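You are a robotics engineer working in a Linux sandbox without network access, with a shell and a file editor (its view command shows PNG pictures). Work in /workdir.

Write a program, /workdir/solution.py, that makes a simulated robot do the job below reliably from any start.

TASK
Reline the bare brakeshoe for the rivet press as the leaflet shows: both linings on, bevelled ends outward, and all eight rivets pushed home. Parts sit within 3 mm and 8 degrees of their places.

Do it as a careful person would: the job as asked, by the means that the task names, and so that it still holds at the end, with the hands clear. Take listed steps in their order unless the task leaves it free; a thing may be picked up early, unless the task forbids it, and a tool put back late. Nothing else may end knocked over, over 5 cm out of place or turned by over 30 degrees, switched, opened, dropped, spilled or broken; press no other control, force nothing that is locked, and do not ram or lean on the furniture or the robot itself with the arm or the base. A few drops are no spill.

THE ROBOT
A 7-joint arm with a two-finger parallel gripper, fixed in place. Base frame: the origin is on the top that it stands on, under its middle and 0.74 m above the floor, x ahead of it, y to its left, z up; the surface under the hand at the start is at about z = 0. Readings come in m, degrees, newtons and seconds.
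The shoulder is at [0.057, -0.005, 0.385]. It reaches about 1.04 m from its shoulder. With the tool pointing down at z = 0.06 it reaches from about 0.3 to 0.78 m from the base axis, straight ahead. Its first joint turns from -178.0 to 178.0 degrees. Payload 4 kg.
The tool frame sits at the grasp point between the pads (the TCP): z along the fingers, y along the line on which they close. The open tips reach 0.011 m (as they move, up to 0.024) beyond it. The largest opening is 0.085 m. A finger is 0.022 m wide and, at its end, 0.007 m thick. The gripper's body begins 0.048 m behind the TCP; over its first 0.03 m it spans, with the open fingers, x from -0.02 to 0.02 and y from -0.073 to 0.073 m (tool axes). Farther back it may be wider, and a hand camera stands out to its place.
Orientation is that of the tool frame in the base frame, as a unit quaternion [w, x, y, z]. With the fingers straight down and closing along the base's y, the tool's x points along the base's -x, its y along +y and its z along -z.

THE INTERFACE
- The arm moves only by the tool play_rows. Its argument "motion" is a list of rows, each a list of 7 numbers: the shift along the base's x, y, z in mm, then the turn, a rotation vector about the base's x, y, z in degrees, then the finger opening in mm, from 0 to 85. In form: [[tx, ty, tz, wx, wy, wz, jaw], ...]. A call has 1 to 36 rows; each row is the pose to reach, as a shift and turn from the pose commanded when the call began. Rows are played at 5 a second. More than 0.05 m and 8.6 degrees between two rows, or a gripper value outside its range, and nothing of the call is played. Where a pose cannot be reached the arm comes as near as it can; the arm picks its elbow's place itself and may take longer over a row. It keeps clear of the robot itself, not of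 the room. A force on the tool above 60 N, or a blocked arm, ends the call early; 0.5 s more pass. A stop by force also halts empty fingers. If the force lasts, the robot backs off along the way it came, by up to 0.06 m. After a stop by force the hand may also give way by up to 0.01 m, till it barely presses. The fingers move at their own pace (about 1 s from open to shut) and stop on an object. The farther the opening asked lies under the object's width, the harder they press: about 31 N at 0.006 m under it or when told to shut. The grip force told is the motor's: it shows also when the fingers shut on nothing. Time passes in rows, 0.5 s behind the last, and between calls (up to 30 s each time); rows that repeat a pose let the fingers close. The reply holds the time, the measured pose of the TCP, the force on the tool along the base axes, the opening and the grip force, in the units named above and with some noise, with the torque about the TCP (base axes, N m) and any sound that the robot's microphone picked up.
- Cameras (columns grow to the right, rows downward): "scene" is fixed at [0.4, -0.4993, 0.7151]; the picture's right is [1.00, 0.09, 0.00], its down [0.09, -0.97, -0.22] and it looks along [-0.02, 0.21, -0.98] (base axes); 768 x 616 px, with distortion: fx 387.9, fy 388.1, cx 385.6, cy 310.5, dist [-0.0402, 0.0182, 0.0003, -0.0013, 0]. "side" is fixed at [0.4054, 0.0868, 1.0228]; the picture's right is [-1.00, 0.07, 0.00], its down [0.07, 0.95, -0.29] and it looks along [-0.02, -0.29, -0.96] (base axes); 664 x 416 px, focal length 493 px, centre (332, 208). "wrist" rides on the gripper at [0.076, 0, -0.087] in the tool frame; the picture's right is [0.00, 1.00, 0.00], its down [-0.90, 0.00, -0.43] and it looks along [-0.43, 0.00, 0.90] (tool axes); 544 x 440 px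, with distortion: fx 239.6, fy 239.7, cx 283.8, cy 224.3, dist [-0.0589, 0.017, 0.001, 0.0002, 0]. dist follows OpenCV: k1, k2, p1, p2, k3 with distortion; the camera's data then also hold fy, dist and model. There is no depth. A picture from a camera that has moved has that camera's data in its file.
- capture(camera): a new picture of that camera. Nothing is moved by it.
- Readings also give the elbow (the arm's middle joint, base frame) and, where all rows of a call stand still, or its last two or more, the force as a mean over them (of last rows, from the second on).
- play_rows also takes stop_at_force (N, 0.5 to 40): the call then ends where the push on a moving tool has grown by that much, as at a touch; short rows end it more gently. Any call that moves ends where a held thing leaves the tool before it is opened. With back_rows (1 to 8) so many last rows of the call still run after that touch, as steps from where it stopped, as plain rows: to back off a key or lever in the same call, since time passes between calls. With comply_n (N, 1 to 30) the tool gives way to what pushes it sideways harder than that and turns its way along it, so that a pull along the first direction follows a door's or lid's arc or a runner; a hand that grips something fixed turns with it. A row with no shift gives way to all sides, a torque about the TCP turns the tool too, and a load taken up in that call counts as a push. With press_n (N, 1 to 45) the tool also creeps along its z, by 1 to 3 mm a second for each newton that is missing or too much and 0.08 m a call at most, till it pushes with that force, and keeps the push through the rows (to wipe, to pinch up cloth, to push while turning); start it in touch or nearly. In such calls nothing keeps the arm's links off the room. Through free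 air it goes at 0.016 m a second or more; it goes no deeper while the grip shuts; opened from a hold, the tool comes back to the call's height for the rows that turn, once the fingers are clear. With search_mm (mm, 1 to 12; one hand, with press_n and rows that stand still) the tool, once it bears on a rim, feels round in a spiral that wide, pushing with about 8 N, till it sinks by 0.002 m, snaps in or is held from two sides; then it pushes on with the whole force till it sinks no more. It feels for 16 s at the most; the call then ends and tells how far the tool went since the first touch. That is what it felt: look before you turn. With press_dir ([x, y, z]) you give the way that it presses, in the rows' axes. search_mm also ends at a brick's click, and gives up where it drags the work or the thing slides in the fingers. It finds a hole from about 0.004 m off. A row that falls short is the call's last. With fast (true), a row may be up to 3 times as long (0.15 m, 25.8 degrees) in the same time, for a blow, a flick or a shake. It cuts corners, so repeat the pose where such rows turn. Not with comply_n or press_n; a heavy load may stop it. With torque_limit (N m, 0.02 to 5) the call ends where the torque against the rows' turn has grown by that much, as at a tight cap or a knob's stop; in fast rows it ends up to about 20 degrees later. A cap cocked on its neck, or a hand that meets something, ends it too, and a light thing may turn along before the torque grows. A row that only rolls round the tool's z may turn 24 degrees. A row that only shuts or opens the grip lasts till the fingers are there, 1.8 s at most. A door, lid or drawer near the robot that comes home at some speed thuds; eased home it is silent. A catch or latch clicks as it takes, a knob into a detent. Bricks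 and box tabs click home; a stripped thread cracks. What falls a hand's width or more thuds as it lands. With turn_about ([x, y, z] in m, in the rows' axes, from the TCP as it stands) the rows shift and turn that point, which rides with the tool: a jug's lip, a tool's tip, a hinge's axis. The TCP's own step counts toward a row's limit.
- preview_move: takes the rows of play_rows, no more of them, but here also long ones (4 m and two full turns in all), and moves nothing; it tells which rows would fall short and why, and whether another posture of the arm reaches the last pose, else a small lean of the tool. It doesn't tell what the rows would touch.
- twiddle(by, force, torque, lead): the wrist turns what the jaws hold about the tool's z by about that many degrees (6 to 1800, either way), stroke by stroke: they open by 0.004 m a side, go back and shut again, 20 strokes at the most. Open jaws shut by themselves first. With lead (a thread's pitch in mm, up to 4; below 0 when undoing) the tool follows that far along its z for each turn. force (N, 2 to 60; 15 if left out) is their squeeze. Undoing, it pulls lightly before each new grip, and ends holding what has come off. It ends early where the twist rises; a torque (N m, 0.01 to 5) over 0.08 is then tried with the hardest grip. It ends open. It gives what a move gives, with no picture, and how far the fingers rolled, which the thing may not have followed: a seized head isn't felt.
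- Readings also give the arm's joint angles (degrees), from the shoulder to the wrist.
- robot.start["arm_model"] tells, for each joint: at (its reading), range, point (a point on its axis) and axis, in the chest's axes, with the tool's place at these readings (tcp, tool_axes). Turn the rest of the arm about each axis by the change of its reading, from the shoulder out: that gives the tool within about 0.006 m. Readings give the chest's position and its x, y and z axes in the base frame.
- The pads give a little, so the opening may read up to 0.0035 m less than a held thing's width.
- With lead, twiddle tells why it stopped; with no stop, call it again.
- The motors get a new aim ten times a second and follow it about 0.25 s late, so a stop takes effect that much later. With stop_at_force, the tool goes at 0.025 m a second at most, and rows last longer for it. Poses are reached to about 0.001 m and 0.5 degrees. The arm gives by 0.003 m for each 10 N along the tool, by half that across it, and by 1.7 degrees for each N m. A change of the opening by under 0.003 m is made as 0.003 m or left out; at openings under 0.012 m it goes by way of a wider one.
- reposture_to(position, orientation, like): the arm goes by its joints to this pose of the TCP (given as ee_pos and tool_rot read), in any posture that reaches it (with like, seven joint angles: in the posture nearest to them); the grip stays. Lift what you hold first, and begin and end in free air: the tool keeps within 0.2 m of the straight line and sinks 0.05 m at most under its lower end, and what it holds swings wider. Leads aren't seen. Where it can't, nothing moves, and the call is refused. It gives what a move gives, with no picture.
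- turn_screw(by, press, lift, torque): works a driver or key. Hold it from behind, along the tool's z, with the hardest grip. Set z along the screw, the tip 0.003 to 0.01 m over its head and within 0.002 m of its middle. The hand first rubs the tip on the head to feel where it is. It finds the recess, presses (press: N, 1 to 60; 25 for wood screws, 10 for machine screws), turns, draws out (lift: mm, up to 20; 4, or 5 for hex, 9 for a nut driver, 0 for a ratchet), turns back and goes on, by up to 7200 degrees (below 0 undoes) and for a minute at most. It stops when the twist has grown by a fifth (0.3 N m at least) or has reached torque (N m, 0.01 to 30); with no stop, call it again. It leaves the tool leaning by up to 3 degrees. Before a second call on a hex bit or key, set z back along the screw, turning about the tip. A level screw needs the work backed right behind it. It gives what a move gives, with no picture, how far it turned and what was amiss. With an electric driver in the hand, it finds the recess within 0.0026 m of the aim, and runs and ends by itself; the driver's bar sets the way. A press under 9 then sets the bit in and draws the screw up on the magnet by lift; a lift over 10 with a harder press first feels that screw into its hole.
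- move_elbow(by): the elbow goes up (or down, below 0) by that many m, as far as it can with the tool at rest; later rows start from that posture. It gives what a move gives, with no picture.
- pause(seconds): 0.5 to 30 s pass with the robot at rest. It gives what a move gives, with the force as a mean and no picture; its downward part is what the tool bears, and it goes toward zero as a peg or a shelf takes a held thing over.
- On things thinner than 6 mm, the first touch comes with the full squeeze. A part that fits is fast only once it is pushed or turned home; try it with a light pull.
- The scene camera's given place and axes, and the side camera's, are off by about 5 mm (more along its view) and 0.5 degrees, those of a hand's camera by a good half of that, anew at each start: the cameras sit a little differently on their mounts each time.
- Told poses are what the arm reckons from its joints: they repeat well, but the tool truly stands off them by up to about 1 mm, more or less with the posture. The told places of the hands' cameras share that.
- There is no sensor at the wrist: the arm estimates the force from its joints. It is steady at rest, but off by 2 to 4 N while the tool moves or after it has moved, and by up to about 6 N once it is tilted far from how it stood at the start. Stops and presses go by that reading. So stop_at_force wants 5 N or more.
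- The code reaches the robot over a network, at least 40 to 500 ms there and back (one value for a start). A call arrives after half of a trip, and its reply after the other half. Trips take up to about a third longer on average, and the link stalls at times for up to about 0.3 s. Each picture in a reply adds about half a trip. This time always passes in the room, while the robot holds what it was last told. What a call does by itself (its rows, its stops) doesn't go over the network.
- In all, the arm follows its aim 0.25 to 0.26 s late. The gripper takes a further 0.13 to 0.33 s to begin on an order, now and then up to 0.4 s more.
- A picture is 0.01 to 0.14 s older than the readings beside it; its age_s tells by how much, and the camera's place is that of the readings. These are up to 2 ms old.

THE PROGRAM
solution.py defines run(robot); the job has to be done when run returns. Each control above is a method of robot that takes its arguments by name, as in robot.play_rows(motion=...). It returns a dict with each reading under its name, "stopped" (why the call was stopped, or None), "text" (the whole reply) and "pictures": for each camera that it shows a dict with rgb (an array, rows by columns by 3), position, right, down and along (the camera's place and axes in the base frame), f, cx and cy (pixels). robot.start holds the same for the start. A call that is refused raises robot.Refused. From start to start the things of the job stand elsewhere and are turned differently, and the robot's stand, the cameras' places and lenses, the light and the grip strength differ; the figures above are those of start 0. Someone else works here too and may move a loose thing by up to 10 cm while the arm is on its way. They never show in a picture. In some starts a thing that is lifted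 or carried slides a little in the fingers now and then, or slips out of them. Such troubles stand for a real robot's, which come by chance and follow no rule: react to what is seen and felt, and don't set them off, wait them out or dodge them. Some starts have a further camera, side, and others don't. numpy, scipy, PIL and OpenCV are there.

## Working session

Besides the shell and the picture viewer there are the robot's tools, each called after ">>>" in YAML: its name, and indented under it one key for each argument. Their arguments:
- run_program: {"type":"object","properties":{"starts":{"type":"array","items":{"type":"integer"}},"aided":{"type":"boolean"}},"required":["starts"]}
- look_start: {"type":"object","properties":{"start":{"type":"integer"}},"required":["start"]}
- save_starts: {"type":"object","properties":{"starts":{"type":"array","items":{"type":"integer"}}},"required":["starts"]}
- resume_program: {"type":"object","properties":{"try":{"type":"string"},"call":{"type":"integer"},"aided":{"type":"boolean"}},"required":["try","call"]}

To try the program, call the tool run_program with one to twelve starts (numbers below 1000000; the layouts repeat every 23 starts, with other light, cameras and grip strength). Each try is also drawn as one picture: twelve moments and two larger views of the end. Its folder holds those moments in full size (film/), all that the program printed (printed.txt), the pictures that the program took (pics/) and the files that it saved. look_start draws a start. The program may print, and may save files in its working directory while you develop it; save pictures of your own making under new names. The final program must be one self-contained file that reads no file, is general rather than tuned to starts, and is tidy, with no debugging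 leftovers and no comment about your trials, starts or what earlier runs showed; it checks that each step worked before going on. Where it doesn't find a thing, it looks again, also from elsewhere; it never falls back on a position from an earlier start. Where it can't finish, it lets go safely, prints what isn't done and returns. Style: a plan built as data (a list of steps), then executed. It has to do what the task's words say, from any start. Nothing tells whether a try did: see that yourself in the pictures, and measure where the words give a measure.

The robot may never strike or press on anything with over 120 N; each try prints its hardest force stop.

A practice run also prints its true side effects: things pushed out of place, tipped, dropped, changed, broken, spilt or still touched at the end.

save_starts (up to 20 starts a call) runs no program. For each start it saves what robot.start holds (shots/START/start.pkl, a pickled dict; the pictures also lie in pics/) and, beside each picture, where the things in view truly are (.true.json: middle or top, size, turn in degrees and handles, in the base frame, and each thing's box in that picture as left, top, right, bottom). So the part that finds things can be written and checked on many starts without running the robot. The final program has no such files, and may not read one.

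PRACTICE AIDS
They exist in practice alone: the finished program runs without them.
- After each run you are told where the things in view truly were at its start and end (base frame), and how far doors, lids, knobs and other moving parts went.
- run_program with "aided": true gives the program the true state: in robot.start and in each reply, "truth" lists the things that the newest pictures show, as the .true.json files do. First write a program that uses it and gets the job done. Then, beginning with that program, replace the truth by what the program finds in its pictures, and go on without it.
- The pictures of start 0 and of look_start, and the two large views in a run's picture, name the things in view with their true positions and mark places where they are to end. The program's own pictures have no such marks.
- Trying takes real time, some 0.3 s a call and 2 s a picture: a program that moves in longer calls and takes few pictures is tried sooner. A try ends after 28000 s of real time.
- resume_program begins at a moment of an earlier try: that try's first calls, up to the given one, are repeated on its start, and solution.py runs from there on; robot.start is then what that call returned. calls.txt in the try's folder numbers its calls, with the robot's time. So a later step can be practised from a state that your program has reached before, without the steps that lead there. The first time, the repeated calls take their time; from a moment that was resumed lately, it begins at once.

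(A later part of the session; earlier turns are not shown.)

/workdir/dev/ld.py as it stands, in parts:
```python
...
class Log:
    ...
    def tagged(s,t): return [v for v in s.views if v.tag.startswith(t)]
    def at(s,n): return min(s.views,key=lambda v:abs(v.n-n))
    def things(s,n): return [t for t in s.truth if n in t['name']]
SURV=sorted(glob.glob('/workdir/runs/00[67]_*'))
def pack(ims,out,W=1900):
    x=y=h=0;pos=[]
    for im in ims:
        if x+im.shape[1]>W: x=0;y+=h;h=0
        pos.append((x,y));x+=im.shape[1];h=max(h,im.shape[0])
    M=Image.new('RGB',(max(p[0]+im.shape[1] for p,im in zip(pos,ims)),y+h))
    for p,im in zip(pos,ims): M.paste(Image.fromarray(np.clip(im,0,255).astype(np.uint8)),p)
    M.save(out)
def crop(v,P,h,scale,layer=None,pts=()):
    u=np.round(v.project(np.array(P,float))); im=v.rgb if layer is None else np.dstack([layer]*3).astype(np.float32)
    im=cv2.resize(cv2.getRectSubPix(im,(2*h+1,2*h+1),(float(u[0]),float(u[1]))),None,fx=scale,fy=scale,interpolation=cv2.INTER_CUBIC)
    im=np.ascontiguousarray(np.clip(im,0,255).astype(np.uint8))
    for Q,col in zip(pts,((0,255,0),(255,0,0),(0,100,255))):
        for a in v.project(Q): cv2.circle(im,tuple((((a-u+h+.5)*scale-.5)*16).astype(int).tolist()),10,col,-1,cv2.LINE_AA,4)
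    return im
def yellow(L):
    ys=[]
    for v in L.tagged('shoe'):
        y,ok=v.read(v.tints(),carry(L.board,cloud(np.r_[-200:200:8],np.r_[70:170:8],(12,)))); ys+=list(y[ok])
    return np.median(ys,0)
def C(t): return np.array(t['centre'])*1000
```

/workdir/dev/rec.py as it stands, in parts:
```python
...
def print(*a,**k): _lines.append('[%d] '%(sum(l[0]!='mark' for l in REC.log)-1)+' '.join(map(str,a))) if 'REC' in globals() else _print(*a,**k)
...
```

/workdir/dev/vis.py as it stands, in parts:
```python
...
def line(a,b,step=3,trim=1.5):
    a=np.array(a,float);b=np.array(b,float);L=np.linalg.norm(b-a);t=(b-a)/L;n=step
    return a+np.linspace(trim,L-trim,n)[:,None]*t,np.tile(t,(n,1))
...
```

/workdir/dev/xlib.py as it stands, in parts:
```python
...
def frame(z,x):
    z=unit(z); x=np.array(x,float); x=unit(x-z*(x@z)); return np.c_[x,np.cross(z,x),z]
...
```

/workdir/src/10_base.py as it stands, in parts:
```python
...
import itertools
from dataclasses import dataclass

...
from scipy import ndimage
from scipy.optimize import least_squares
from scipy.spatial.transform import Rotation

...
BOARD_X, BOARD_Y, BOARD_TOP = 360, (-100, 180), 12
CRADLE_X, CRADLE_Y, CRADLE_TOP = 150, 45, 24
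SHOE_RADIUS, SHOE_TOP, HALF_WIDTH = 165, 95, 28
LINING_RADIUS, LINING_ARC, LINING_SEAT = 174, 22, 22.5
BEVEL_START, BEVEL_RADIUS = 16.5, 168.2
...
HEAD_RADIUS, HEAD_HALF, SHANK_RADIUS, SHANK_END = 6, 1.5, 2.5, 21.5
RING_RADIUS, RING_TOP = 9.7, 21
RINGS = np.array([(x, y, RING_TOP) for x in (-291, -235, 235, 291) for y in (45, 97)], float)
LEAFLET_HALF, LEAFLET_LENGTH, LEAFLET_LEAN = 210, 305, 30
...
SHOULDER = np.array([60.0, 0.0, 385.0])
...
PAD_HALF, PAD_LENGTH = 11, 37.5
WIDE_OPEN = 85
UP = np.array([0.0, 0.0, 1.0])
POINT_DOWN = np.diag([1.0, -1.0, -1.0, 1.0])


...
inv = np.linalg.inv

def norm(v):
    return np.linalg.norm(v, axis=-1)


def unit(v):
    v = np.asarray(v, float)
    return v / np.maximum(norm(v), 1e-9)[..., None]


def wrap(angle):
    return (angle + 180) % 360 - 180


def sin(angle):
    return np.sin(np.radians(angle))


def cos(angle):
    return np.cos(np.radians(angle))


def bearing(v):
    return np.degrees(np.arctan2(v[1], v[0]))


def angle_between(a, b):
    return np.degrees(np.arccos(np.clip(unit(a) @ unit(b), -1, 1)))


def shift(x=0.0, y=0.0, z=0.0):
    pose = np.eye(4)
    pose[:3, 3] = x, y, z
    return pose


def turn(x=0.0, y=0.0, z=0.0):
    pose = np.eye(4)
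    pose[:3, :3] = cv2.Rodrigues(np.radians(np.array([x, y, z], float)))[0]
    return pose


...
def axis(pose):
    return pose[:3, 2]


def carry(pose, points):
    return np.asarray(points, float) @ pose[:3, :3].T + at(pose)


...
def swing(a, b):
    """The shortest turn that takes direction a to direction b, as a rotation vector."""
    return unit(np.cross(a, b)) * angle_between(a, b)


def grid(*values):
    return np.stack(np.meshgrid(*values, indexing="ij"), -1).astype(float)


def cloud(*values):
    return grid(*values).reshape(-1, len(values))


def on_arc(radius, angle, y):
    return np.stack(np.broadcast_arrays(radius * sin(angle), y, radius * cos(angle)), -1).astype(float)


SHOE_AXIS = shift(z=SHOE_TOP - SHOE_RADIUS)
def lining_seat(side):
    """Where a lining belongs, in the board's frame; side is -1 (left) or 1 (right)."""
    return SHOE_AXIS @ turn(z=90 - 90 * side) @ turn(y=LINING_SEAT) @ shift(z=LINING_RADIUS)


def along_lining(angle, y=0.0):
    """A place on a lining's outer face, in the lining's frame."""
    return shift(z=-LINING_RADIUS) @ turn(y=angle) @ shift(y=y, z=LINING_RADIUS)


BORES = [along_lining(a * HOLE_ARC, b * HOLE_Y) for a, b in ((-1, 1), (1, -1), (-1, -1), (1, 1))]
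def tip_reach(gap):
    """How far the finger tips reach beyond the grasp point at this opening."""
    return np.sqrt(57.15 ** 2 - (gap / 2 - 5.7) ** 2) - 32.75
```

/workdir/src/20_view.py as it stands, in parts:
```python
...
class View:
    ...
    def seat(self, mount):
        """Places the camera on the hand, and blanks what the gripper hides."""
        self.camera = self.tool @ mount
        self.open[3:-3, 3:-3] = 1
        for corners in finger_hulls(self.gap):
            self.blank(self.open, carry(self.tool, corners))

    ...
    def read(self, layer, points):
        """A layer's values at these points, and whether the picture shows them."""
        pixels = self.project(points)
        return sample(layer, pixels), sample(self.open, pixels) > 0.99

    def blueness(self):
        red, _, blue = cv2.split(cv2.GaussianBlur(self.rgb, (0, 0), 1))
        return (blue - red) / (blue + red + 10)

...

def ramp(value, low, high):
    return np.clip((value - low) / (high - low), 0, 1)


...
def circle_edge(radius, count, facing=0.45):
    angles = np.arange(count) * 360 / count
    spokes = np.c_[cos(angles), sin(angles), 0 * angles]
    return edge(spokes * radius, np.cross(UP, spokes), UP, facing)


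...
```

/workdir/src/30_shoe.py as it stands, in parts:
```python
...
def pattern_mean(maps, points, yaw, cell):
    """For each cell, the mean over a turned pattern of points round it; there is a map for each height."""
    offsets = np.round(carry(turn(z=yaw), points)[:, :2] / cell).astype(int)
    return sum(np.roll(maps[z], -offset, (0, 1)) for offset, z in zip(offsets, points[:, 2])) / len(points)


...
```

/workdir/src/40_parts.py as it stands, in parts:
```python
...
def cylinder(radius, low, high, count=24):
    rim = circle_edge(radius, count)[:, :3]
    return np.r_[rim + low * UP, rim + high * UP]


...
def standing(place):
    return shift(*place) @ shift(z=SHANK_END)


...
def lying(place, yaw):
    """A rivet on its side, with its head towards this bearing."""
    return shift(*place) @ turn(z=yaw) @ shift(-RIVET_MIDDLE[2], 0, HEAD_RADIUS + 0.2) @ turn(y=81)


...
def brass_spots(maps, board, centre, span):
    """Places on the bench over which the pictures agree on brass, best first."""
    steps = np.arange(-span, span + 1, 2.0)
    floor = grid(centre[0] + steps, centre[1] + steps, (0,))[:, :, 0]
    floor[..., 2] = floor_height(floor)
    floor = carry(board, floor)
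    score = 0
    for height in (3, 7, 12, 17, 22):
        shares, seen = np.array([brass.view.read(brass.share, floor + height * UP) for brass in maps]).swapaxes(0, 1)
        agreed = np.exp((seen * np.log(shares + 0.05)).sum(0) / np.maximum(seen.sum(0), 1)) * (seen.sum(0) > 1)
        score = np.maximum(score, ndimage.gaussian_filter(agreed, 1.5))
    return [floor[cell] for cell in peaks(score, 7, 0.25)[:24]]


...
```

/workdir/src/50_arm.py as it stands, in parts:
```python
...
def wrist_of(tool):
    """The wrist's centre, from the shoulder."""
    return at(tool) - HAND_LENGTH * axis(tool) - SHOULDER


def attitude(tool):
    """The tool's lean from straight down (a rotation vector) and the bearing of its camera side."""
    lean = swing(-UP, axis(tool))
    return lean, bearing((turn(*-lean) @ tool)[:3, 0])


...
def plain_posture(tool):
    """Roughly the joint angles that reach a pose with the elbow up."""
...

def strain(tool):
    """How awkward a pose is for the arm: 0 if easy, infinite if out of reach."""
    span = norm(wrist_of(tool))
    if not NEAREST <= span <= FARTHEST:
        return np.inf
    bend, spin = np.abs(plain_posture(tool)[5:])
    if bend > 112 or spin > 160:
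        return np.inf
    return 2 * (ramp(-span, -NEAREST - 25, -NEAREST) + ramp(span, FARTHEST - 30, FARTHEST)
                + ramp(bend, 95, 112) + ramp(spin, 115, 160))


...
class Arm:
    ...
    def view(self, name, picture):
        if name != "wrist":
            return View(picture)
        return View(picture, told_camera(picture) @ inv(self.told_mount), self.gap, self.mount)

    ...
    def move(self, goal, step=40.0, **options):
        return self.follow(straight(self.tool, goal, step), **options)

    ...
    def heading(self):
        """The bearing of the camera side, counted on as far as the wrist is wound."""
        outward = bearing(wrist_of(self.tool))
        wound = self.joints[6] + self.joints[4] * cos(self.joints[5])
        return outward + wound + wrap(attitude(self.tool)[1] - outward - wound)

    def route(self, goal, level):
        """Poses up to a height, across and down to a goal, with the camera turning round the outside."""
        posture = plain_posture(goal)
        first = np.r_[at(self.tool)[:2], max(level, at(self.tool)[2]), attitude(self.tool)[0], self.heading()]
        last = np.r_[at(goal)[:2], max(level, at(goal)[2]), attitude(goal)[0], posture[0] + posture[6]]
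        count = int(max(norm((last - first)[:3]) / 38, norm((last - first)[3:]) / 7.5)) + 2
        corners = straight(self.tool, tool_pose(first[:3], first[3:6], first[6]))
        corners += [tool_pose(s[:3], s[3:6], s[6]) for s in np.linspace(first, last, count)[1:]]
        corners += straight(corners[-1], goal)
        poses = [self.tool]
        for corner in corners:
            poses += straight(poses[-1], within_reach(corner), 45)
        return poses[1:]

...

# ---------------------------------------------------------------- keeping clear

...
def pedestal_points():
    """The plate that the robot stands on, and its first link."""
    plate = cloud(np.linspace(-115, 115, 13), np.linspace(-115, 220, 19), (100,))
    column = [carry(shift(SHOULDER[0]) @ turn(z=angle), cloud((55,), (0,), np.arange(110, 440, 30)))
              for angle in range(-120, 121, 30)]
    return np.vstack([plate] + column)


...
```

View /workdir/view/a.png

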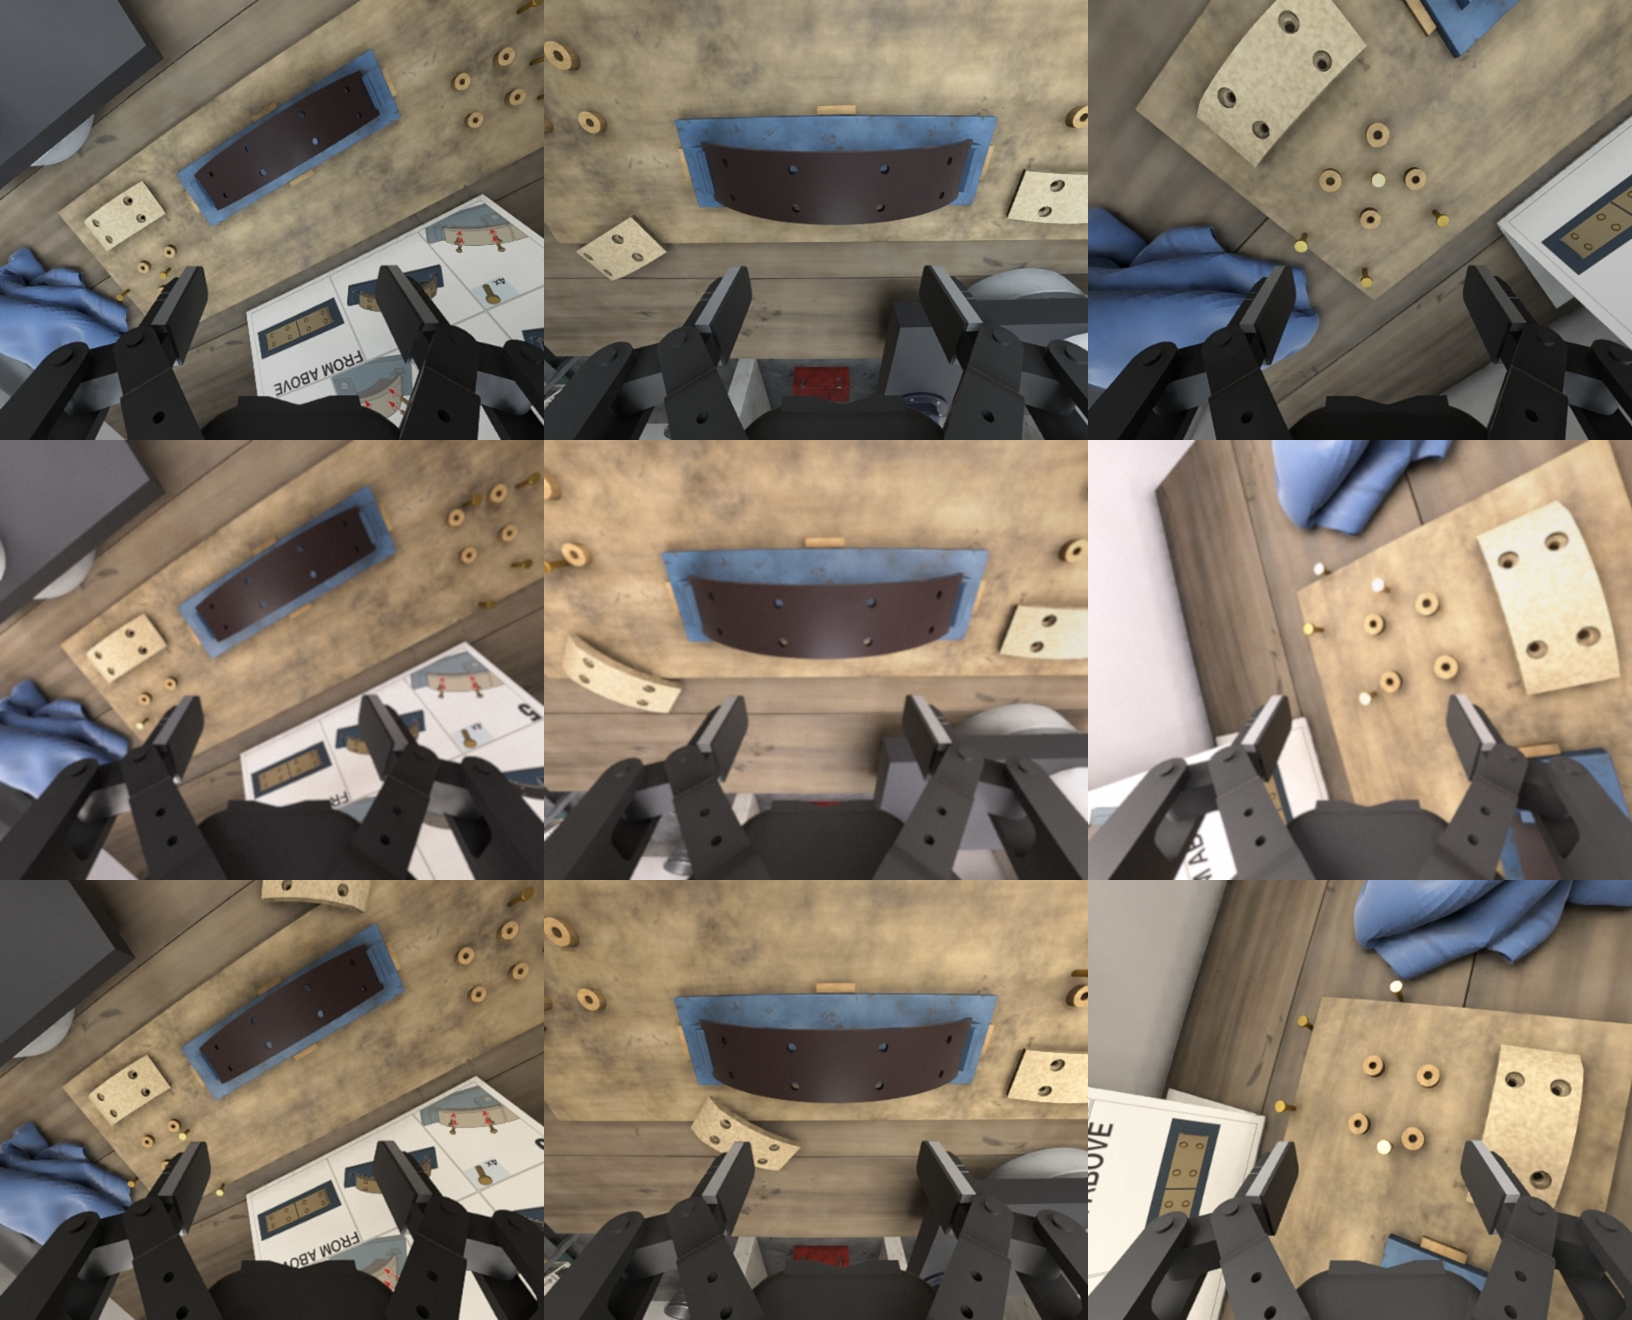

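```bash
cd /workdir && cat > src/45_things.py <<'E'
# ---------------------------------------------------------------- finding what stands in the way

def vote(views, layers, points):
    """The mean of the layers at these points over the pictures that show them, and the number of those."""
    values, seen = np.array([view.read(layer, points) for view, layer in zip(views, layers)]).swapaxes(0, 1)
    return (values * seen).sum(0) / np.maximum(seen.sum(0), 1), seen.sum(0)


def on_leaflet(across, up):
    return carry(turn(x=-LEAFLET_LEAN), cloud(across, (0,), up))


def leaflet_points(views, board, board_tint):
    """The leaflet, found by its white margin; no points if the pictures don't show it."""
    cell, half = 3, LEAFLET_HALF
    tints = [view.tints() - board_tint for view in views]
    whites = [ramp(-tint[..., 0], 0.08, 0.15) * ramp(tint[..., 2], -0.05, 0.15) for tint in tints]
    margin, beside = (np.round(np.r_[on_leaflet(np.linspace(10 - half, half - 10, 12), (inset,)),
                                     on_leaflet((inset - half, half - inset), (15, 35, 55, 75, 95))]) for inset in (4, -5))
    floor = grid(np.arange(-540, 541, cell), np.arange(60, 480, cell), (0,))[:, :, 0]
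    maps = {z: vote(views, whites, carry(board, floor + z * UP))[0] for z in {*margin[:, 2], *beside[:, 2]}}
    yaws = np.arange(-24, 25, 1.0)
    scores = np.array([pattern_mean(maps, margin, yaw, cell) - pattern_mean(maps, beside, yaw, cell) for yaw in yaws])
    best = np.unravel_index(scores.argmax(), scores.shape)
    pose = board @ shift(*floor[best[1:]]) @ turn(z=yaws[best[0]])
    sheet = np.r_[on_leaflet(np.linspace(-half, half, 54), np.arange(0, 60, 8)),
                  on_leaflet(np.linspace(-half, half, 22), np.linspace(70, LEAFLET_LENGTH, 13))]
    return carry(pose, sheet) if scores[best] > 0.25 else np.empty((0, 3))


def cloth_points(views, board):
    """The outside of the space that looks blue from everywhere, apart from the cradle."""
    cells = grid(np.arange(-640, 641, 8), np.arange(-200, 280, 8), np.arange(6, 135, 8))
    layers = [ramp(view.blueness(), 0.05, 0.15) for view in views]
    filled = (abs(cells[..., 0]) > CRADLE_X + 40) | (abs(cells[..., 1]) > CRADLE_Y + 40)
    for level in range(cells.shape[2]):
        column = filled[..., max(level - 1, 0)].copy()
        blue, count = vote(views, layers, carry(board, cells[column, level]))
        column[column] = (blue > 0.85) & (count > 1)
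        filled[..., level] = column
    return carry(board, cells[filled & ~ndimage.binary_erosion(filled)])


E
python - <<'E'
p='/workdir/src/40_parts.py'; s=open(p).read()
a=s.index("    score = 0\n"); b=s.index("    return [floor[cell]")
s=s[:a]+'''    views, layers = [brass.view for brass in maps], [np.log(brass.share + 0.05) for brass in maps]
    score = 0
    for height in (3, 7, 12, 17, 22):
        agreed, count = vote(views, layers, floor + height * UP)
        score = np.maximum(score, ndimage.gaussian_filter(np.exp(agreed) * (count > 1), 1.5))
'''+s[b:]
open(p,'w').write(s)
p='/workdir/src/45_things.py'; t=open(p).read()
a=t.index('def vote'); b=t.index('def on_leaflet'); v=t[a:b]; open(p,'w').write(t[:a]+t[b:])
p='/workdir/src/20_view.py'; s=open(p).read(); open(p,'w').write(s.replace('def ramp(',v+'def ramp('))
E
rm -f view/a.png; OMP_NUM_THREADS=1 python - <<'E'
exec(open('dev/ld.py').read())
ims=[]
for d in SURV:
    L=Log(d); V=L.tagged('shoe')+L.tagged('survey'); t0=time.time()
    P=leaflet_points(V,L.board,yellow(L)); t1=time.time(); Q=cloth_points(V,L.board); t2=time.time()
    b=carry(inv(L.board),P); t=L.things('leaflet')[0]; q=carry(inv(L.board),Q)
    P5=carry(inv(L.board),leaflet_points(V[:5],L.board,yellow(L)))
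    print(L.name,'x %.0f y0 %.0f %.0f'%(b[:,0].mean(),b[0,1],b[53*8,1]),'(5 views %.0f %.0f)'%(P5[:,0].mean(),P5[:,1].min(initial=999)),'true',(carry(inv(L.board),C(t))-[0,96.5,0]).round(0),'%.0f'%wrap(t['yaw']-bearing(L.board[:3,0])),len(Q),q.min(0),q.max(0),'%.1f %.1f'%(t1-t0,t2-t1))
    if len(ims)<6:
        v=L.arm.view('scene',L.log[0][2]['pictures']['scene']); ims.append(crop(v,carry(L.board,(200,0,0)),300,1,pts=(P,Q,pedestal_points())))
pack(ims,'view/a.png')
E
```

```text
Traceback (most recent call last):
  File "<stdin>", line 6, in <module>
IndexError: list index out of range
```

View /workdir/view/a.png

```text
The path /workdir/view/a.png does not exist. Please provide a valid path.
```

```bash
cd /workdir && cat > dev/t5.py <<'E'
exec(open('dev/ld.py').read())
ims=[]
for d in SURV:
    L=Log(d); V=L.tagged('shoe')+L.tagged('survey'); t0=time.time()
    P=leaflet_points(V,L.board,yellow(L)); t1=time.time(); Q=cloth_points(V,L.board); t2=time.time()
    b=carry(inv(L.board),P); t=[t for v in V for t in v.truth if 'leaflet' in t['name']][0]; q=carry(inv(L.board),Q)
    P5=carry(inv(L.board),leaflet_points(V[:5],L.board,yellow(L)))
    print(L.name,'x %.0f y0 %.0f %.0f'%(b[:,0].mean(),b[0,1],b[53*8,1]),'(5 views %.0f %.0f)'%(P5[:,0].mean(),P5[:,1].min(initial=999)),'true',(carry(inv(L.board),C(t))-[0,96.5,0]).round(0),'%.0f'%wrap(t['yaw']-bearing(L.board[:3,0])),len(Q),q.min(0),q.max(0),'%.1f %.1f'%(t1-t0,t2-t1))
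    if len(ims)<6:
        v=L.arm.view('scene',L.log[0][2]['pictures']['scene']); ims.append(crop(v,carry(L.board,(200,0,0)),300,1,pts=(P,Q,pedestal_points())))
pack(ims,'view/a.png')
E
OMP_NUM_THREADS=1 python dev/t5.py
```

```text
006_start16 x -141 y0 219 219 (5 views -141 219) true [-139.  218.  134.] -0 1966 [392. -96.   6.] [640. 168. 134.] 0.6 0.1
006_start3 x -12 y0 222 222 (5 views -12 222) true [-14. 220. 133.] -0 1559 [ 392. -104.    6.] [640. 160. 134.] 0.5 0.1
007_start0 x -25 y0 226 212 (5 views -24 219) true [-21. 216. 134.] -1 2289 [-640.  -96.    6.] [624. 272. 134.] 0.5 0.1
007_start1 x -122 y0 214 206 (5 views -120 210) true [-121.  207.  133.] -1 1740 [392. -96.   6.] [640. 168. 134.] 0.5 0.1
007_start10 x -33 y0 201 201 (5 views -31 197) true [-33. 198. 132.] -0 1534 [392. -88.   6.] [616. 160. 126.] 0.5 0.0
007_start12 x -12 y0 207 207 (5 views -12 207) true [-10. 204. 134.] -0 2035 [-640.  -88.    6.] [640. 272. 134.] 0.5 0.1
007_start19 x -3 y0 222 222 (5 views -0 219) true [ -1. 219. 134.] 0 1517 [ 392. -104.    6.] [640. 168. 134.] 0.5 0.1
007_start21 x 8 y0 221 229 (5 views 8 221) true [  8. 221. 135.] -0 1438 [ 392. -104.    6.] [640. 160. 126.] 0.6 0.1
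007_start4 x 2 y0 215 223 (5 views 2 215) true [  1. 215. 133.] 1 1533 [400. -88.   6.] [640. 160. 134.] 0.5 0.1
007_start7 x 46 y0 200 214 (5 views 47 203) true [ 46. 204. 133.] 2 1414 [ 392. -104.    6.] [640. 168. 126.] 0.6 0.1
```

View /workdir/view/a.png

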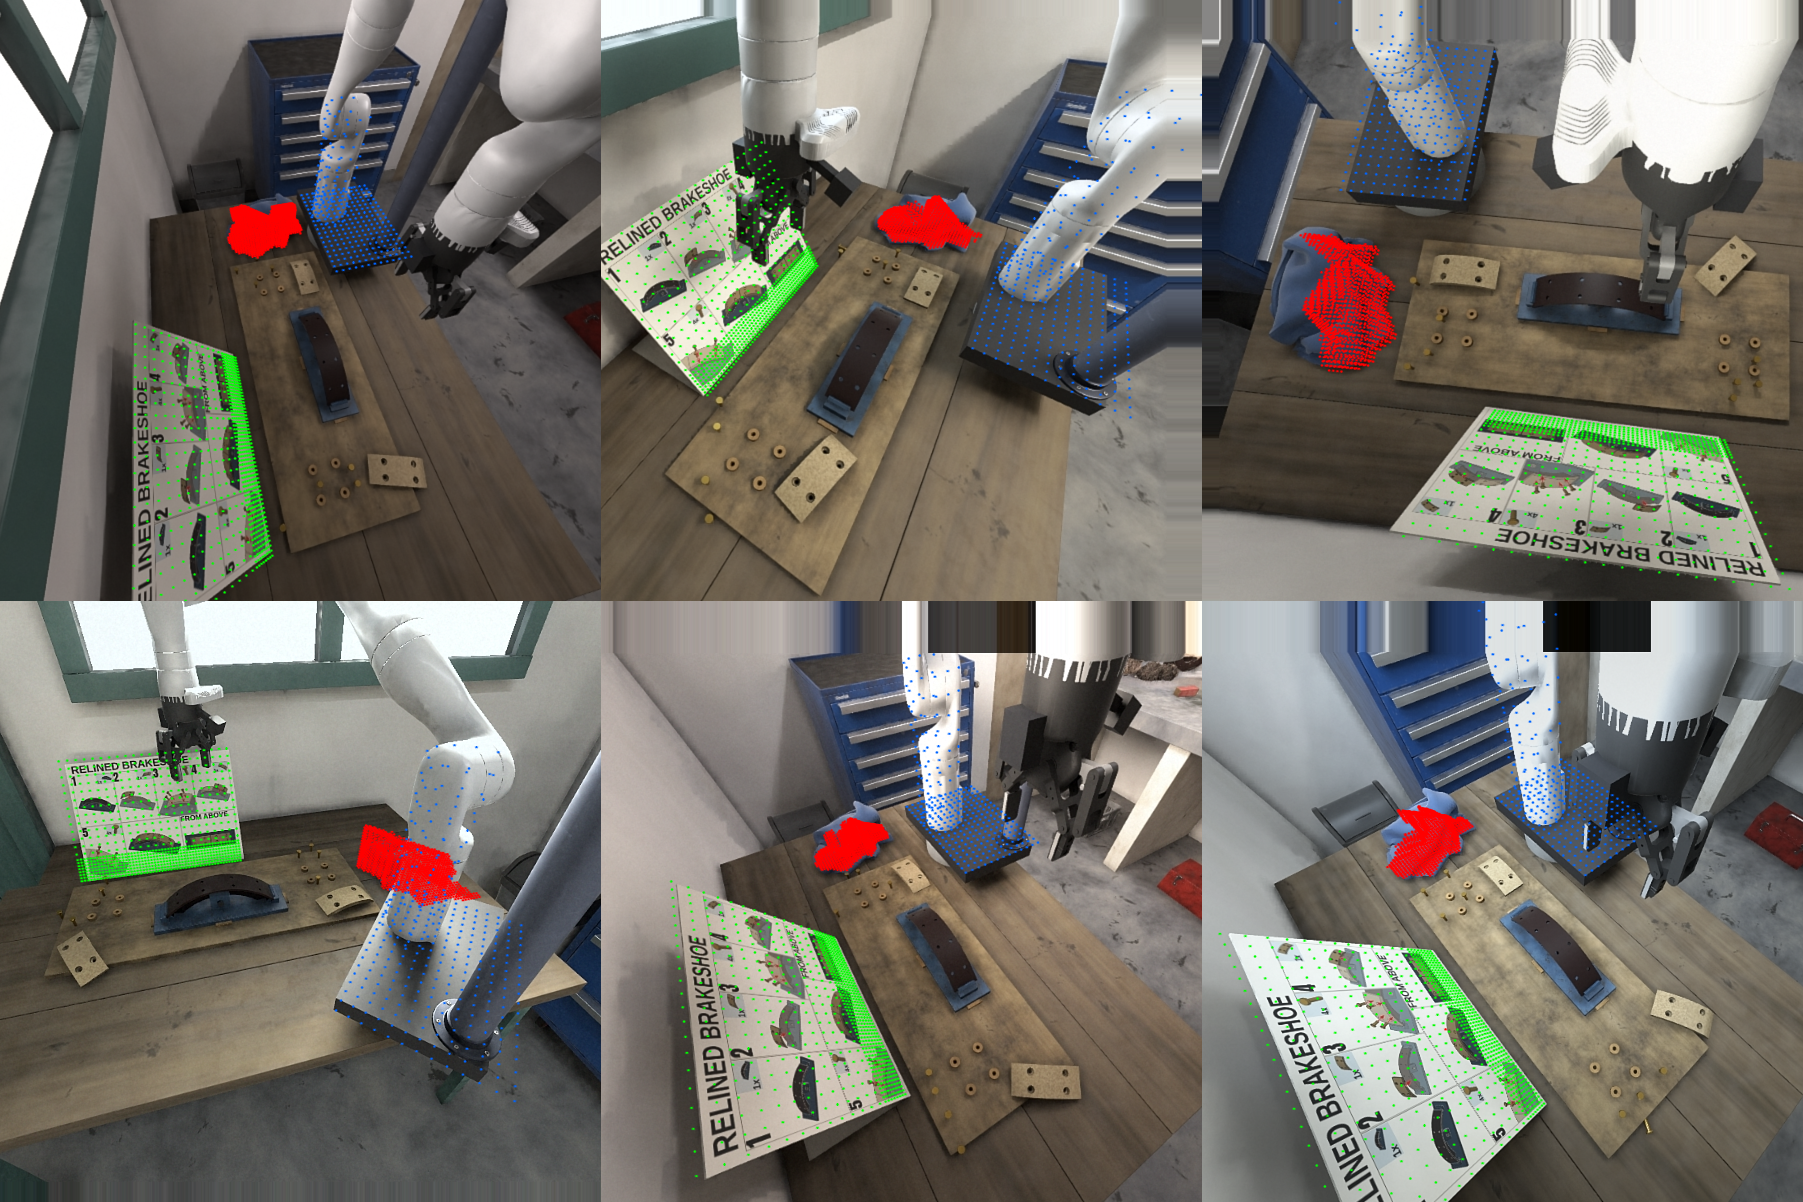

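```bash
cd /workdir && python - <<'E'
p='src/50_arm.py'; s=open(p).read()
s=s[:s.index('# ---------------------------------------------------------------- keeping clear')]
open(p,'w').write(s)
E
cat > src/60_bench.py <<'E'
# ---------------------------------------------------------------- the loose parts

def between_pads(gap, lean, across, depth):
    """A grip (a part's pose in the tool's frame): leaning about the closing line, off the pads' middle, behind their tips."""
    return shift(across, 0, tip_reach(gap) - depth) @ turn(y=180 + lean)


def spun(pose):
    return [pose @ turn(z=spin) for spin in range(0, 360, 12)]


class Lining:
    name, width, opening, squeeze = "lining", 2 * HALF_WIDTH, 72, 45
    body = np.array([at(along_lining(*place)) for place in
                     cloud(np.linspace(-LINING_ARC, LINING_ARC, 17), np.linspace(-HALF_WIDTH, HALF_WIDTH, 8))])

    def __init__(self, pose):
        self.pose = pose

    def alike(self):
        return [self.pose]

    def grips(self):
        """Grips across its width, each with its drawback. The pads stay clear of its inner face."""
        for lean, spin, along in itertools.product(range(-36, 37, 6), (0, 180), (0, -5, 5, -10, 10)):
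            across = 0.18 * lean
            depth = (7.5 - (PAD_HALF - abs(across)) * sin(abs(lean))) / cos(lean)
            grip = between_pads(self.width, lean, across, depth) @ turn(z=spin) @ inv(along_lining(along))
            yield grip, abs(lean) / 15 + abs(along) / 6

    def stops(self, spots):
        """Where it may be put down for a new grip."""
        return [Lining(spot @ shift(z=LINING_RISE) @ turn(z=yaw)) for spot in spots for yaw in (0, 180)]


class Rivet:
    name, width, opening, squeeze = "rivet", 2 * HEAD_RADIUS, 23, 0
    body = np.vstack(RIVET_HULLS)[::3]

    def __init__(self, pose):
        self.pose = pose
        self.tilt = angle_between(axis(pose), UP)
        self.stands = self.tilt < 45

    def alike(self):
        return spun(self.pose) if self.stands else [self.pose]

    def grips(self):
        """Grips on its head, each with its drawback. The pads stay clear of the bench."""
        if self.stands:
            for lean in range(0, 41, 8):
                yield between_pads(self.width, lean, min(0.3 * lean, 6), 4.5), lean / 15
            return
        for lean, spin in itertools.product((-45, -38, -30, -15, 0, 15, 30), (0, 180)):
            across = 7 * np.sign(lean)
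            depth = (HEAD_RADIUS - 0.6 - (PAD_HALF - abs(across)) * sin(abs(lean))) / cos(lean)
            yield turn(z=spin) @ between_pads(self.width, self.tilt + lean, across, depth), spin / 90

    def stops(self, spots):
        """Where it may be put down for a new grip: on its end if possible, else on its side."""
        return ([Rivet(standing(at(spot))) for spot in spots]
                + [Rivet(lying(at(spot), bearing(spot[:3, 0]) + yaw)) for spot in spots for yaw in (0, 180)])


def protrusion(grip):
    """How far a held rivet's end stands out beyond the finger tips."""
    corners = cloud((-PAD_HALF, PAD_HALF), (0,), (tip_reach(Rivet.width),))
    return SHANK_END + carry(inv(grip), corners)[:, 2].min()


# ---------------------------------------------------------------- keeping clear

def hand_boxes(gap):
    """The hand as boxes in the tool's frame: low corner, high corner, the margin wanted round it."""
    tip, half = tip_reach(gap), gap / 2
    boxes = [(-18, -half - 38, -48, 18, half + 38, tip - 37, 4),
             (-20, -73, -100, 20, 73, -48, 6),
             (-42, -42, -200, 42, 42, -80, 10),
             (-70, -70, -400, 70, 70, -200, 20),
             (40, -22, -130, 103, 22, -76, 8),
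             (-68, -25, -135, -35, 25, -85, 8),
             (0, -48, -178, 80, 48, -135, 10)]
    for thickness, low, high, margin in ((7.5, tip - 8, tip, 0), (14, tip - 38, tip - 6, 1)):
        boxes += [(-PAD_HALF, y, low, PAD_HALF, y + thickness, high, margin) for y in (half, -half - thickness)]
    return np.array(boxes)


def pedestal_points():
    """The plate that the robot stands on, its first link and the camera mast."""
    plate = cloud(np.linspace(-115, 115, 13), np.linspace(-115, 220, 19), (100,))
    posts = [cylinder(radius, z, z + 30, 12) + (x, y, 0)
             for x, y, radius in ((SHOULDER[0], 0, 55), (-45, 160, 45)) for z in range(110, 440, 60)]
    return np.vstack([plate] + posts)


def fixture_points():
    """The lined shoe, the rivet holders and the board's rim, in the board's frame."""
    shoe = carry(SHOE_AXIS, on_arc(LINING_RADIUS, *cloud(np.linspace(-54, 54, 45), np.linspace(-22, 22, 5)).T))
    holders = [ring + circle_edge(RING_RADIUS, 12)[:, :3] for ring in RINGS]
    rim = [cloud(np.arange(-BOARD_X, BOARD_X, 5), BOARD_Y, (BOARD_TOP,)), cloud((-BOARD_X, BOARD_X), np.arange(*BOARD_Y, 5), (BOARD_TOP,))]
    return np.vstack([shoe] + holders + rim)


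def floor_height(points):
    """The height of the table, board or cradle plate under points of the board's frame."""
    x, y = abs(points[..., 0]), points[..., 1]
    on_board = (x < BOARD_X) & (y > BOARD_Y[0]) & (y < BOARD_Y[1])
    return np.where((x < CRADLE_X) & (abs(y) < CRADLE_Y), CRADLE_TOP, BOARD_TOP * on_board)


def lifted(tool, height):
    """The pose raised as steeply as it can be without moving along the closing line."""
    closing = tool[:3, 1]
    return shift(*unit(UP - closing * closing[2]) * height) @ tool


CUBE = cloud((0, 1), (0, 1), (0, 1))


@dataclass
class Move:
    """How to take a part, and where to put it down if it needs a new grip on its way."""
    cost: float
    part: object
    grip: np.ndarray
    tool: np.ndarray
    stop: object = None


class Space:
    """The room that the hand has among the things on the bench, and the choice of poses in it."""

    def __init__(self, board, things):
        self.board = board
        self.things = np.vstack([np.empty((0, 3))] + things)
        self.points = np.vstack([pedestal_points(), carry(board, fixture_points()), self.things])

    def room(self, tool, boxes):
        """The room that each box has beyond its margin."""
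        local = carry(inv(tool), self.points)
        local = local[(abs(local[:, :2]) < 140).all(1)].T
        low, high = boxes[:, :3], boxes[:, 3:6]
        beyond = np.maximum(low[..., None] - local, local - high[..., None])
        room = (np.sqrt((np.maximum(beyond, 0) ** 2).sum(1)) + np.minimum(beyond.max(1), 0)).min(1, initial=50)
        corners = carry(inv(self.board) @ tool, low[:, None] + (high - low)[:, None] * CUBE)
        return np.minimum(room, (corners[..., 2] - floor_height(corners)).min(1) + FLOOR_DOUBT) - boxes[:, 6]

    def easiest(self, choices, gap):
        """The cost and the value of the best choice. Each is a drawback, the poses that it needs and a value."""
        boxes, best = hand_boxes(gap), (np.inf, None)
        costs = [drawback + max(map(strain, tools)) + angle_between(axis(tools[0]), -UP) / 40 for drawback, tools, _ in choices]
        for cost, (_, tools, value) in sorted(zip(costs, choices), key=lambda pair: pair[0]):
            if cost >= best[0]:
                break
            room = np.min([self.room(tool, boxes) for tool in tools], 0)
            cost += 2 * (ramp(-room, -12, 0) ** 2).sum()
            if room.min() > 0 and cost < best[0]:
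                best = cost, value
        return best

    def picks(self, part):
        """For each grip that the part can be taken with, the easiest way to do so."""
        moves = []
        for grip, drawback in part.grips():
            tools = [pose @ inv(grip) for pose in part.alike()]
            cost, tool = self.easiest([(drawback, (tool, lifted(tool, STANDOFF)), tool) for tool in tools], part.opening)
            if tool is not None:
                moves.append(Move(cost, part, grip, tool))
        return moves

    def placing(self, part, grip, targets):
        """The cost of bringing a held part to the easiest of these poses, and that pose."""
        return self.easiest([(0, (pose @ inv(grip), pose @ shift(z=STANDOFF) @ inv(grip)), pose) for pose in targets], part.opening)

    def free_spots(self, part):
        """Empty places on the board between the shoe and the leaflet."""
        spots = [self.board @ shift(x, 112, BOARD_TOP) for x in (0, -70, 70, -140, 140)]
        size = norm(part.body).max() + 20
        return [spot for spot in spots if norm((self.things - at(spot))[:, :2]).min(initial=size) >= min(size, 75)]

    def plan(self, part, goal, stops):
        """The first move on a part's way, with at most so many stops. The goal gives the end poses that suit a grip."""
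        picks = self.picks(part)

        def cheapest(targets):
            moves = [replace(pick, cost=pick.cost + self.placing(part, pick.grip, targets(pick.grip))[0]) for pick in picks]
            return min((move for move in moves if move.cost < np.inf), key=lambda move: move.cost, default=None)

        direct = cheapest(goal)
        if direct or not stops:
            return direct
        for stop in part.stops(self.free_spots(part)):
            first = cheapest(lambda grip: stop.alike())
            onward = first and self.plan(stop, goal, stops - 1)
            if onward:
                return replace(first, cost=first.cost + onward.cost + 5, stop=stop)
        return None

    def viewpoint(self, arm, target, distance, side, slant, heading=None):
        """A pose from which the wrist camera sees a point, as nearly as may be from this bearing and slant."""
        wished = turn(z=side) @ turn(y=slant)
        for stray in (0, 12, 25, 40):
            choices = []
            for way, spin, pitch in itertools.product(range(0, 360, 60 if stray else 360), range(0, 360, 20), (0, 10, 20)):
                back = axis(wished @ turn(z=way) @ turn(y=stray))
                tool = turn(z=spin) @ POINT_DOWN
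                tool = turn(*swing(axis(tool @ arm.mount @ turn(x=pitch)), -back)) @ tool
                tool = shift(*(target + back * distance - at(tool @ arm.mount))) @ tool
                twist = (winding(tool) - arm.heading()) / 120 if heading is None else wrap(spin - heading) / 20
                choices.append((abs(twist) + abs(pitch - 10) / 40, (tool, shift(z=-15) @ tool), tool))
            tool = self.easiest(choices, WIDE_OPEN)[1]
            if tool is not None:
                return tool
        return None


E
python - <<'E'
p='/workdir/src/10_base.py'; s=open(p).read()
s=s.replace("from dataclasses import dataclass","from dataclasses import dataclass, replace").replace("from scipy.optimize import least_squares\n","")
s=s.replace("LINING_RADIUS, LINING_ARC, LINING_SEAT = 174, 22, 22.5","LINING_RADIUS, LINING_ARC, LINING_SEAT, LINING_RISE = 174, 22, 22.5, 21")
s=s.replace("WIDE_OPEN = 85\n","WIDE_OPEN = 85\nSTANDOFF = 28\nFLOOR_DOUBT = 2.5\n")
s=s.replace('''def norm(v):
    return np.linalg.norm(v, axis=-1)''','''def norm(v):
    return np.sqrt(np.square(v).sum(-1))''')
open(p,'w').write(s)
p='/workdir/src/50_arm.py'; s=open(p).read()
s=s.replace('''def strain(tool):''','''def winding(tool):
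    """The bearing of the camera side, counted so that the wrist is wound least."""
    outward = bearing(wrist_of(tool))
    return outward + wrap(attitude(tool)[1] - outward)


def strain(tool):''')
s=s.replace("        posture = plain_posture(goal)\n","").replace("posture[0] + posture[6]]","winding(goal)]")
open(p,'w').write(s)
E
cat > dev/t6.py <<'E'
# plan on the true layouts
exec(open('dev/ld.py').read())
import json
L=Log(SURV[1]); cloth=carry(inv(L.board),cloth_points(L.tagged('shoe')+L.tagged('survey'),L.board))
for n in map(int,sys.argv[1:]) if sys.argv[1:] else range(23):
    T={}
    for f in glob.glob('shots/%d/pics/*.true.json'%n):
        j=json.load(open(f)); j=j if isinstance(j,list) else j.get('things')
        for t in j:
            if 'centre' in t: T[(t['name'],tuple(t['centre']))]=t
    T=list(T.values()); g=lambda k:[t for t in T if k in t['name']]
    s=g('brakeshoe')[0]; B=shift(*C(s)[:2])@turn(z=s['yaw'])
    lf=g('leaflet'); leaf=np.empty((0,3))
    if lf: leaf=carry(shift(*C(lf[0])[:2])@turn(z=lf[0]['yaw'])@shift(y=-95),np.r_[on_leaflet(np.linspace(-210,210,54),np.arange(0,60,8)),on_leaflet(np.linspace(-210,210,22),np.linspace(70,305,13))])
    parts=[Lining(shift(*C(t)[:2],33)@turn(z=t['yaw'])) for t in g('brake lin')]
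    for t in g('rivet'):
        c=C(t); fl=floor_height(carry(inv(B),c)); parts.append(Rivet(standing((c[0],c[1],c[2]-11.5)) if t['tilt']<45 else lying((c[0],c[1],fl),t['yaw'])))
    out=[]; t0=time.time()
    for p in parts:
        S=Space(B,[leaf,carry(B,cloth)]+[carry(q.pose,q.body) for q in parts if q is not p and not(q.name=='lining' and p.name=='rivet')])
        sd=np.sign(carry(inv(B),at(p.pose))[0]); seat=B@lining_seat(sd)
        goal=(lambda grip:[seat]) if p.name=='lining' else (lambda grip:spun(seat@BORES[1]@shift(z=SHANK_END-12))*bool(protrusion(grip)>12.5))
        m=S.plan(p,goal,2)
        lam=np.degrees(np.arctan2(-m.grip[0,2],-m.grip[2,2])) if m else 0
        out.append('%s%s%s:%s'%(p.name[0].upper(),'lr'[int(sd>0)],'' if p.name=='lining' or p.stands else '_','NONE%s'%carry(inv(B),at(p.pose)).round(0) if not m else '%.0f/%.0f%s'%(m.cost,lam,'' if m.stop is None else '*' if getattr(m.stop,'stands',1) else '**')))
    print(n,*out,'%.0fs'%(time.time()-t0))
E
OMP_NUM_THREADS=1 python dev/t6.py
```

```text
0 Ll:1/-0 Lr:2/18 Rl:4/16 Rl:3/-0 Rl:3/-0 Rl:3/8 Rr:3/8 Rr:3/8 Rr:3/8 Rr:3/8 2s
1 Ll:1/-0 Lr:4/36 Rl:4/16 Rl:5/24 Rl:3/8 Rl:3/8 Rr:4/16 Rr:4/16 Rr:4/16 Rr:4/16 1s
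2 Ll:1/-0 Lr:7/-35 Rl:3/8 Rl:2/-0 Rl:2/-0 Rl:2/-0 Rr:4/16 Rr:4/16 Rr:4/16 Rr_:NONE[233.  73.  18.] 2s
3 Ll:2/-0 Lr:7/-35 Rl:2/-0 Rl:2/-0 Rl:2/-0 Rl:4/8 Rr_:NONE[294. 198.   6.] Rr:4/16 Rr:4/16 Rr:4/16 2s
4 Ll:1/-0 Lr:3/30 Rl:3/8 Rl_:NONE[-351.  194.    6.] Rl:4/8 Rl:2/-0 Rr:4/16 Rr:4/16 Rr:4/16 Rr:6/24 2s
5 Ll:1/-6 Lr:2/18 Rl:4/16 Rl:3/8 Rl:4/8 Rl:3/8 Rr:4/16 Rr_:NONE[330. 195.   6.] Rr:4/16 Rr:4/16 1s
6 Ll:2/-0 Lr:7/-35 Rl:2/-0 Rl:2/-0 Rl:2/-0 Rl:2/-0 Rr:4/16 Rr:4/16 Rr:4/16 Rr:4/16 2s
7 Ll:2/-0 Lr:7/-35 Rl:2/-0 Rl:2/-0 Rl:2/-0 Rl:2/-0 Rr:4/16 Rr:4/16 Rr_:NONE[378.  57.   6.] Rr:5/32 1s
8 Ll:1/-0 Lr:10/-24* Rl:3/8 Rl:4/16 Rl:5/24 Rl:4/16 Rr:4/16 Rr:4/16 Rr:4/16 Rr:4/16 2s
9 Ll:3/-0 Lr:3/30 Rl:2/-0 Rl:6/24 Rl:3/8 Rl:2/-0 Rr:4/16 Rr:4/16 Rr:4/16 Rr:4/16 2s
10 Ll:2/-0 Lr:11/-40 Rl:2/-0 Rl:4/16 Rl:5/24 Rl:2/-0 Rr:7/32 Rr:4/16 Rr:7/24 Rr:4/16 2s
11 Ll:1/-0 Lr:8/-40 Rl:2/-0 Rl:2/-0 Rl:2/-0 Rl:2/-0 Rr:4/16 Rr:4/16 Rr:7/24 Rr:4/16 2s
12 Ll:1/-0 Lr:7/-35 Rl:2/-0 Rl:2/-0 Rl_:NONE[-373.   84.    6.] Rl:2/-0 Rr:4/16 Rr:4/16 Rr:4/16 Rr:4/16 2s
13 Ll:1/-0 Lr:8/-35 Rl:2/-0 Rl:2/-0 Rl:2/-0 Rl:2/-0 Rr:4/16 Rr:4/16 Rr:4/16 Rr:4/16 2s
14 Ll:1/-0 Lr:3/30 Rl:3/8 Rl:5/16 Rl:4/16 Rl:3/8 Rr:4/16 Rr:4/16 Rr:4/16 Rr:4/16 1s
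15 Ll:1/-0 Lr:7/-35 Rl:2/-0 Rl:3/-0 Rl:2/-0 Rl:2/-0 Rr:4/16 Rr:4/16 Rr:4/16 Rr:4/16 2s
16 Ll:2/-6 Lr:NONE[264. -35.  33.] Rl:5/24 Rl:7/32 Rl:5/24 Rl:6/16 Rr:4/16 Rr:5/24 Rr:4/16 Rr:4/16 1s
17 Ll:1/-0 Lr:2/18 Rl:6/24 Rl:4/16 Rl:5/24 Rl:3/8 Rr:4/16 Rr:4/16 Rr:4/16 Rr:4/16 1s
18 Ll:2/-0 Lr:7/-41 Rl:2/-0 Rl:2/-0 Rl:2/-0 Rl:2/-0 Rr:4/16 Rr:4/16 Rr:4/16 Rr:4/16 2s
19 Ll:1/-0 Lr:7/-35 Rl:2/-0 Rl:2/-0 Rl_:NONE[-222.  191.    6.] Rl:3/8 Rr:4/16 Rr:4/16 Rr:4/16 Rr:4/16 2s
20 Ll:1/-0 Lr:3/30 Rl:5/16 Rl:2/-0 Rl:3/8 Rl:2/-0 Rr:4/16 Rr:4/16 Rr_:NONE[373.  98.   6.] Rr:4/16 1s
21 Ll:1/-0 Lr:7/-35 Rl:2/-0 Rl:2/-0 Rl:2/-0 Rl:2/-0 Rr:4/16 Rr:4/16 Rr:4/16 Rr:4/16 2sTraceback (most recent call last):
  File "/workdir/dev/t6.py", line 12, in <module>
    s=g('brakeshoe')[0]; B=shift(*C(s)[:2])@turn(z=s['yaw'])
      ~~~~~~~~~~~~~~^^^
IndexError: list index out of range
```

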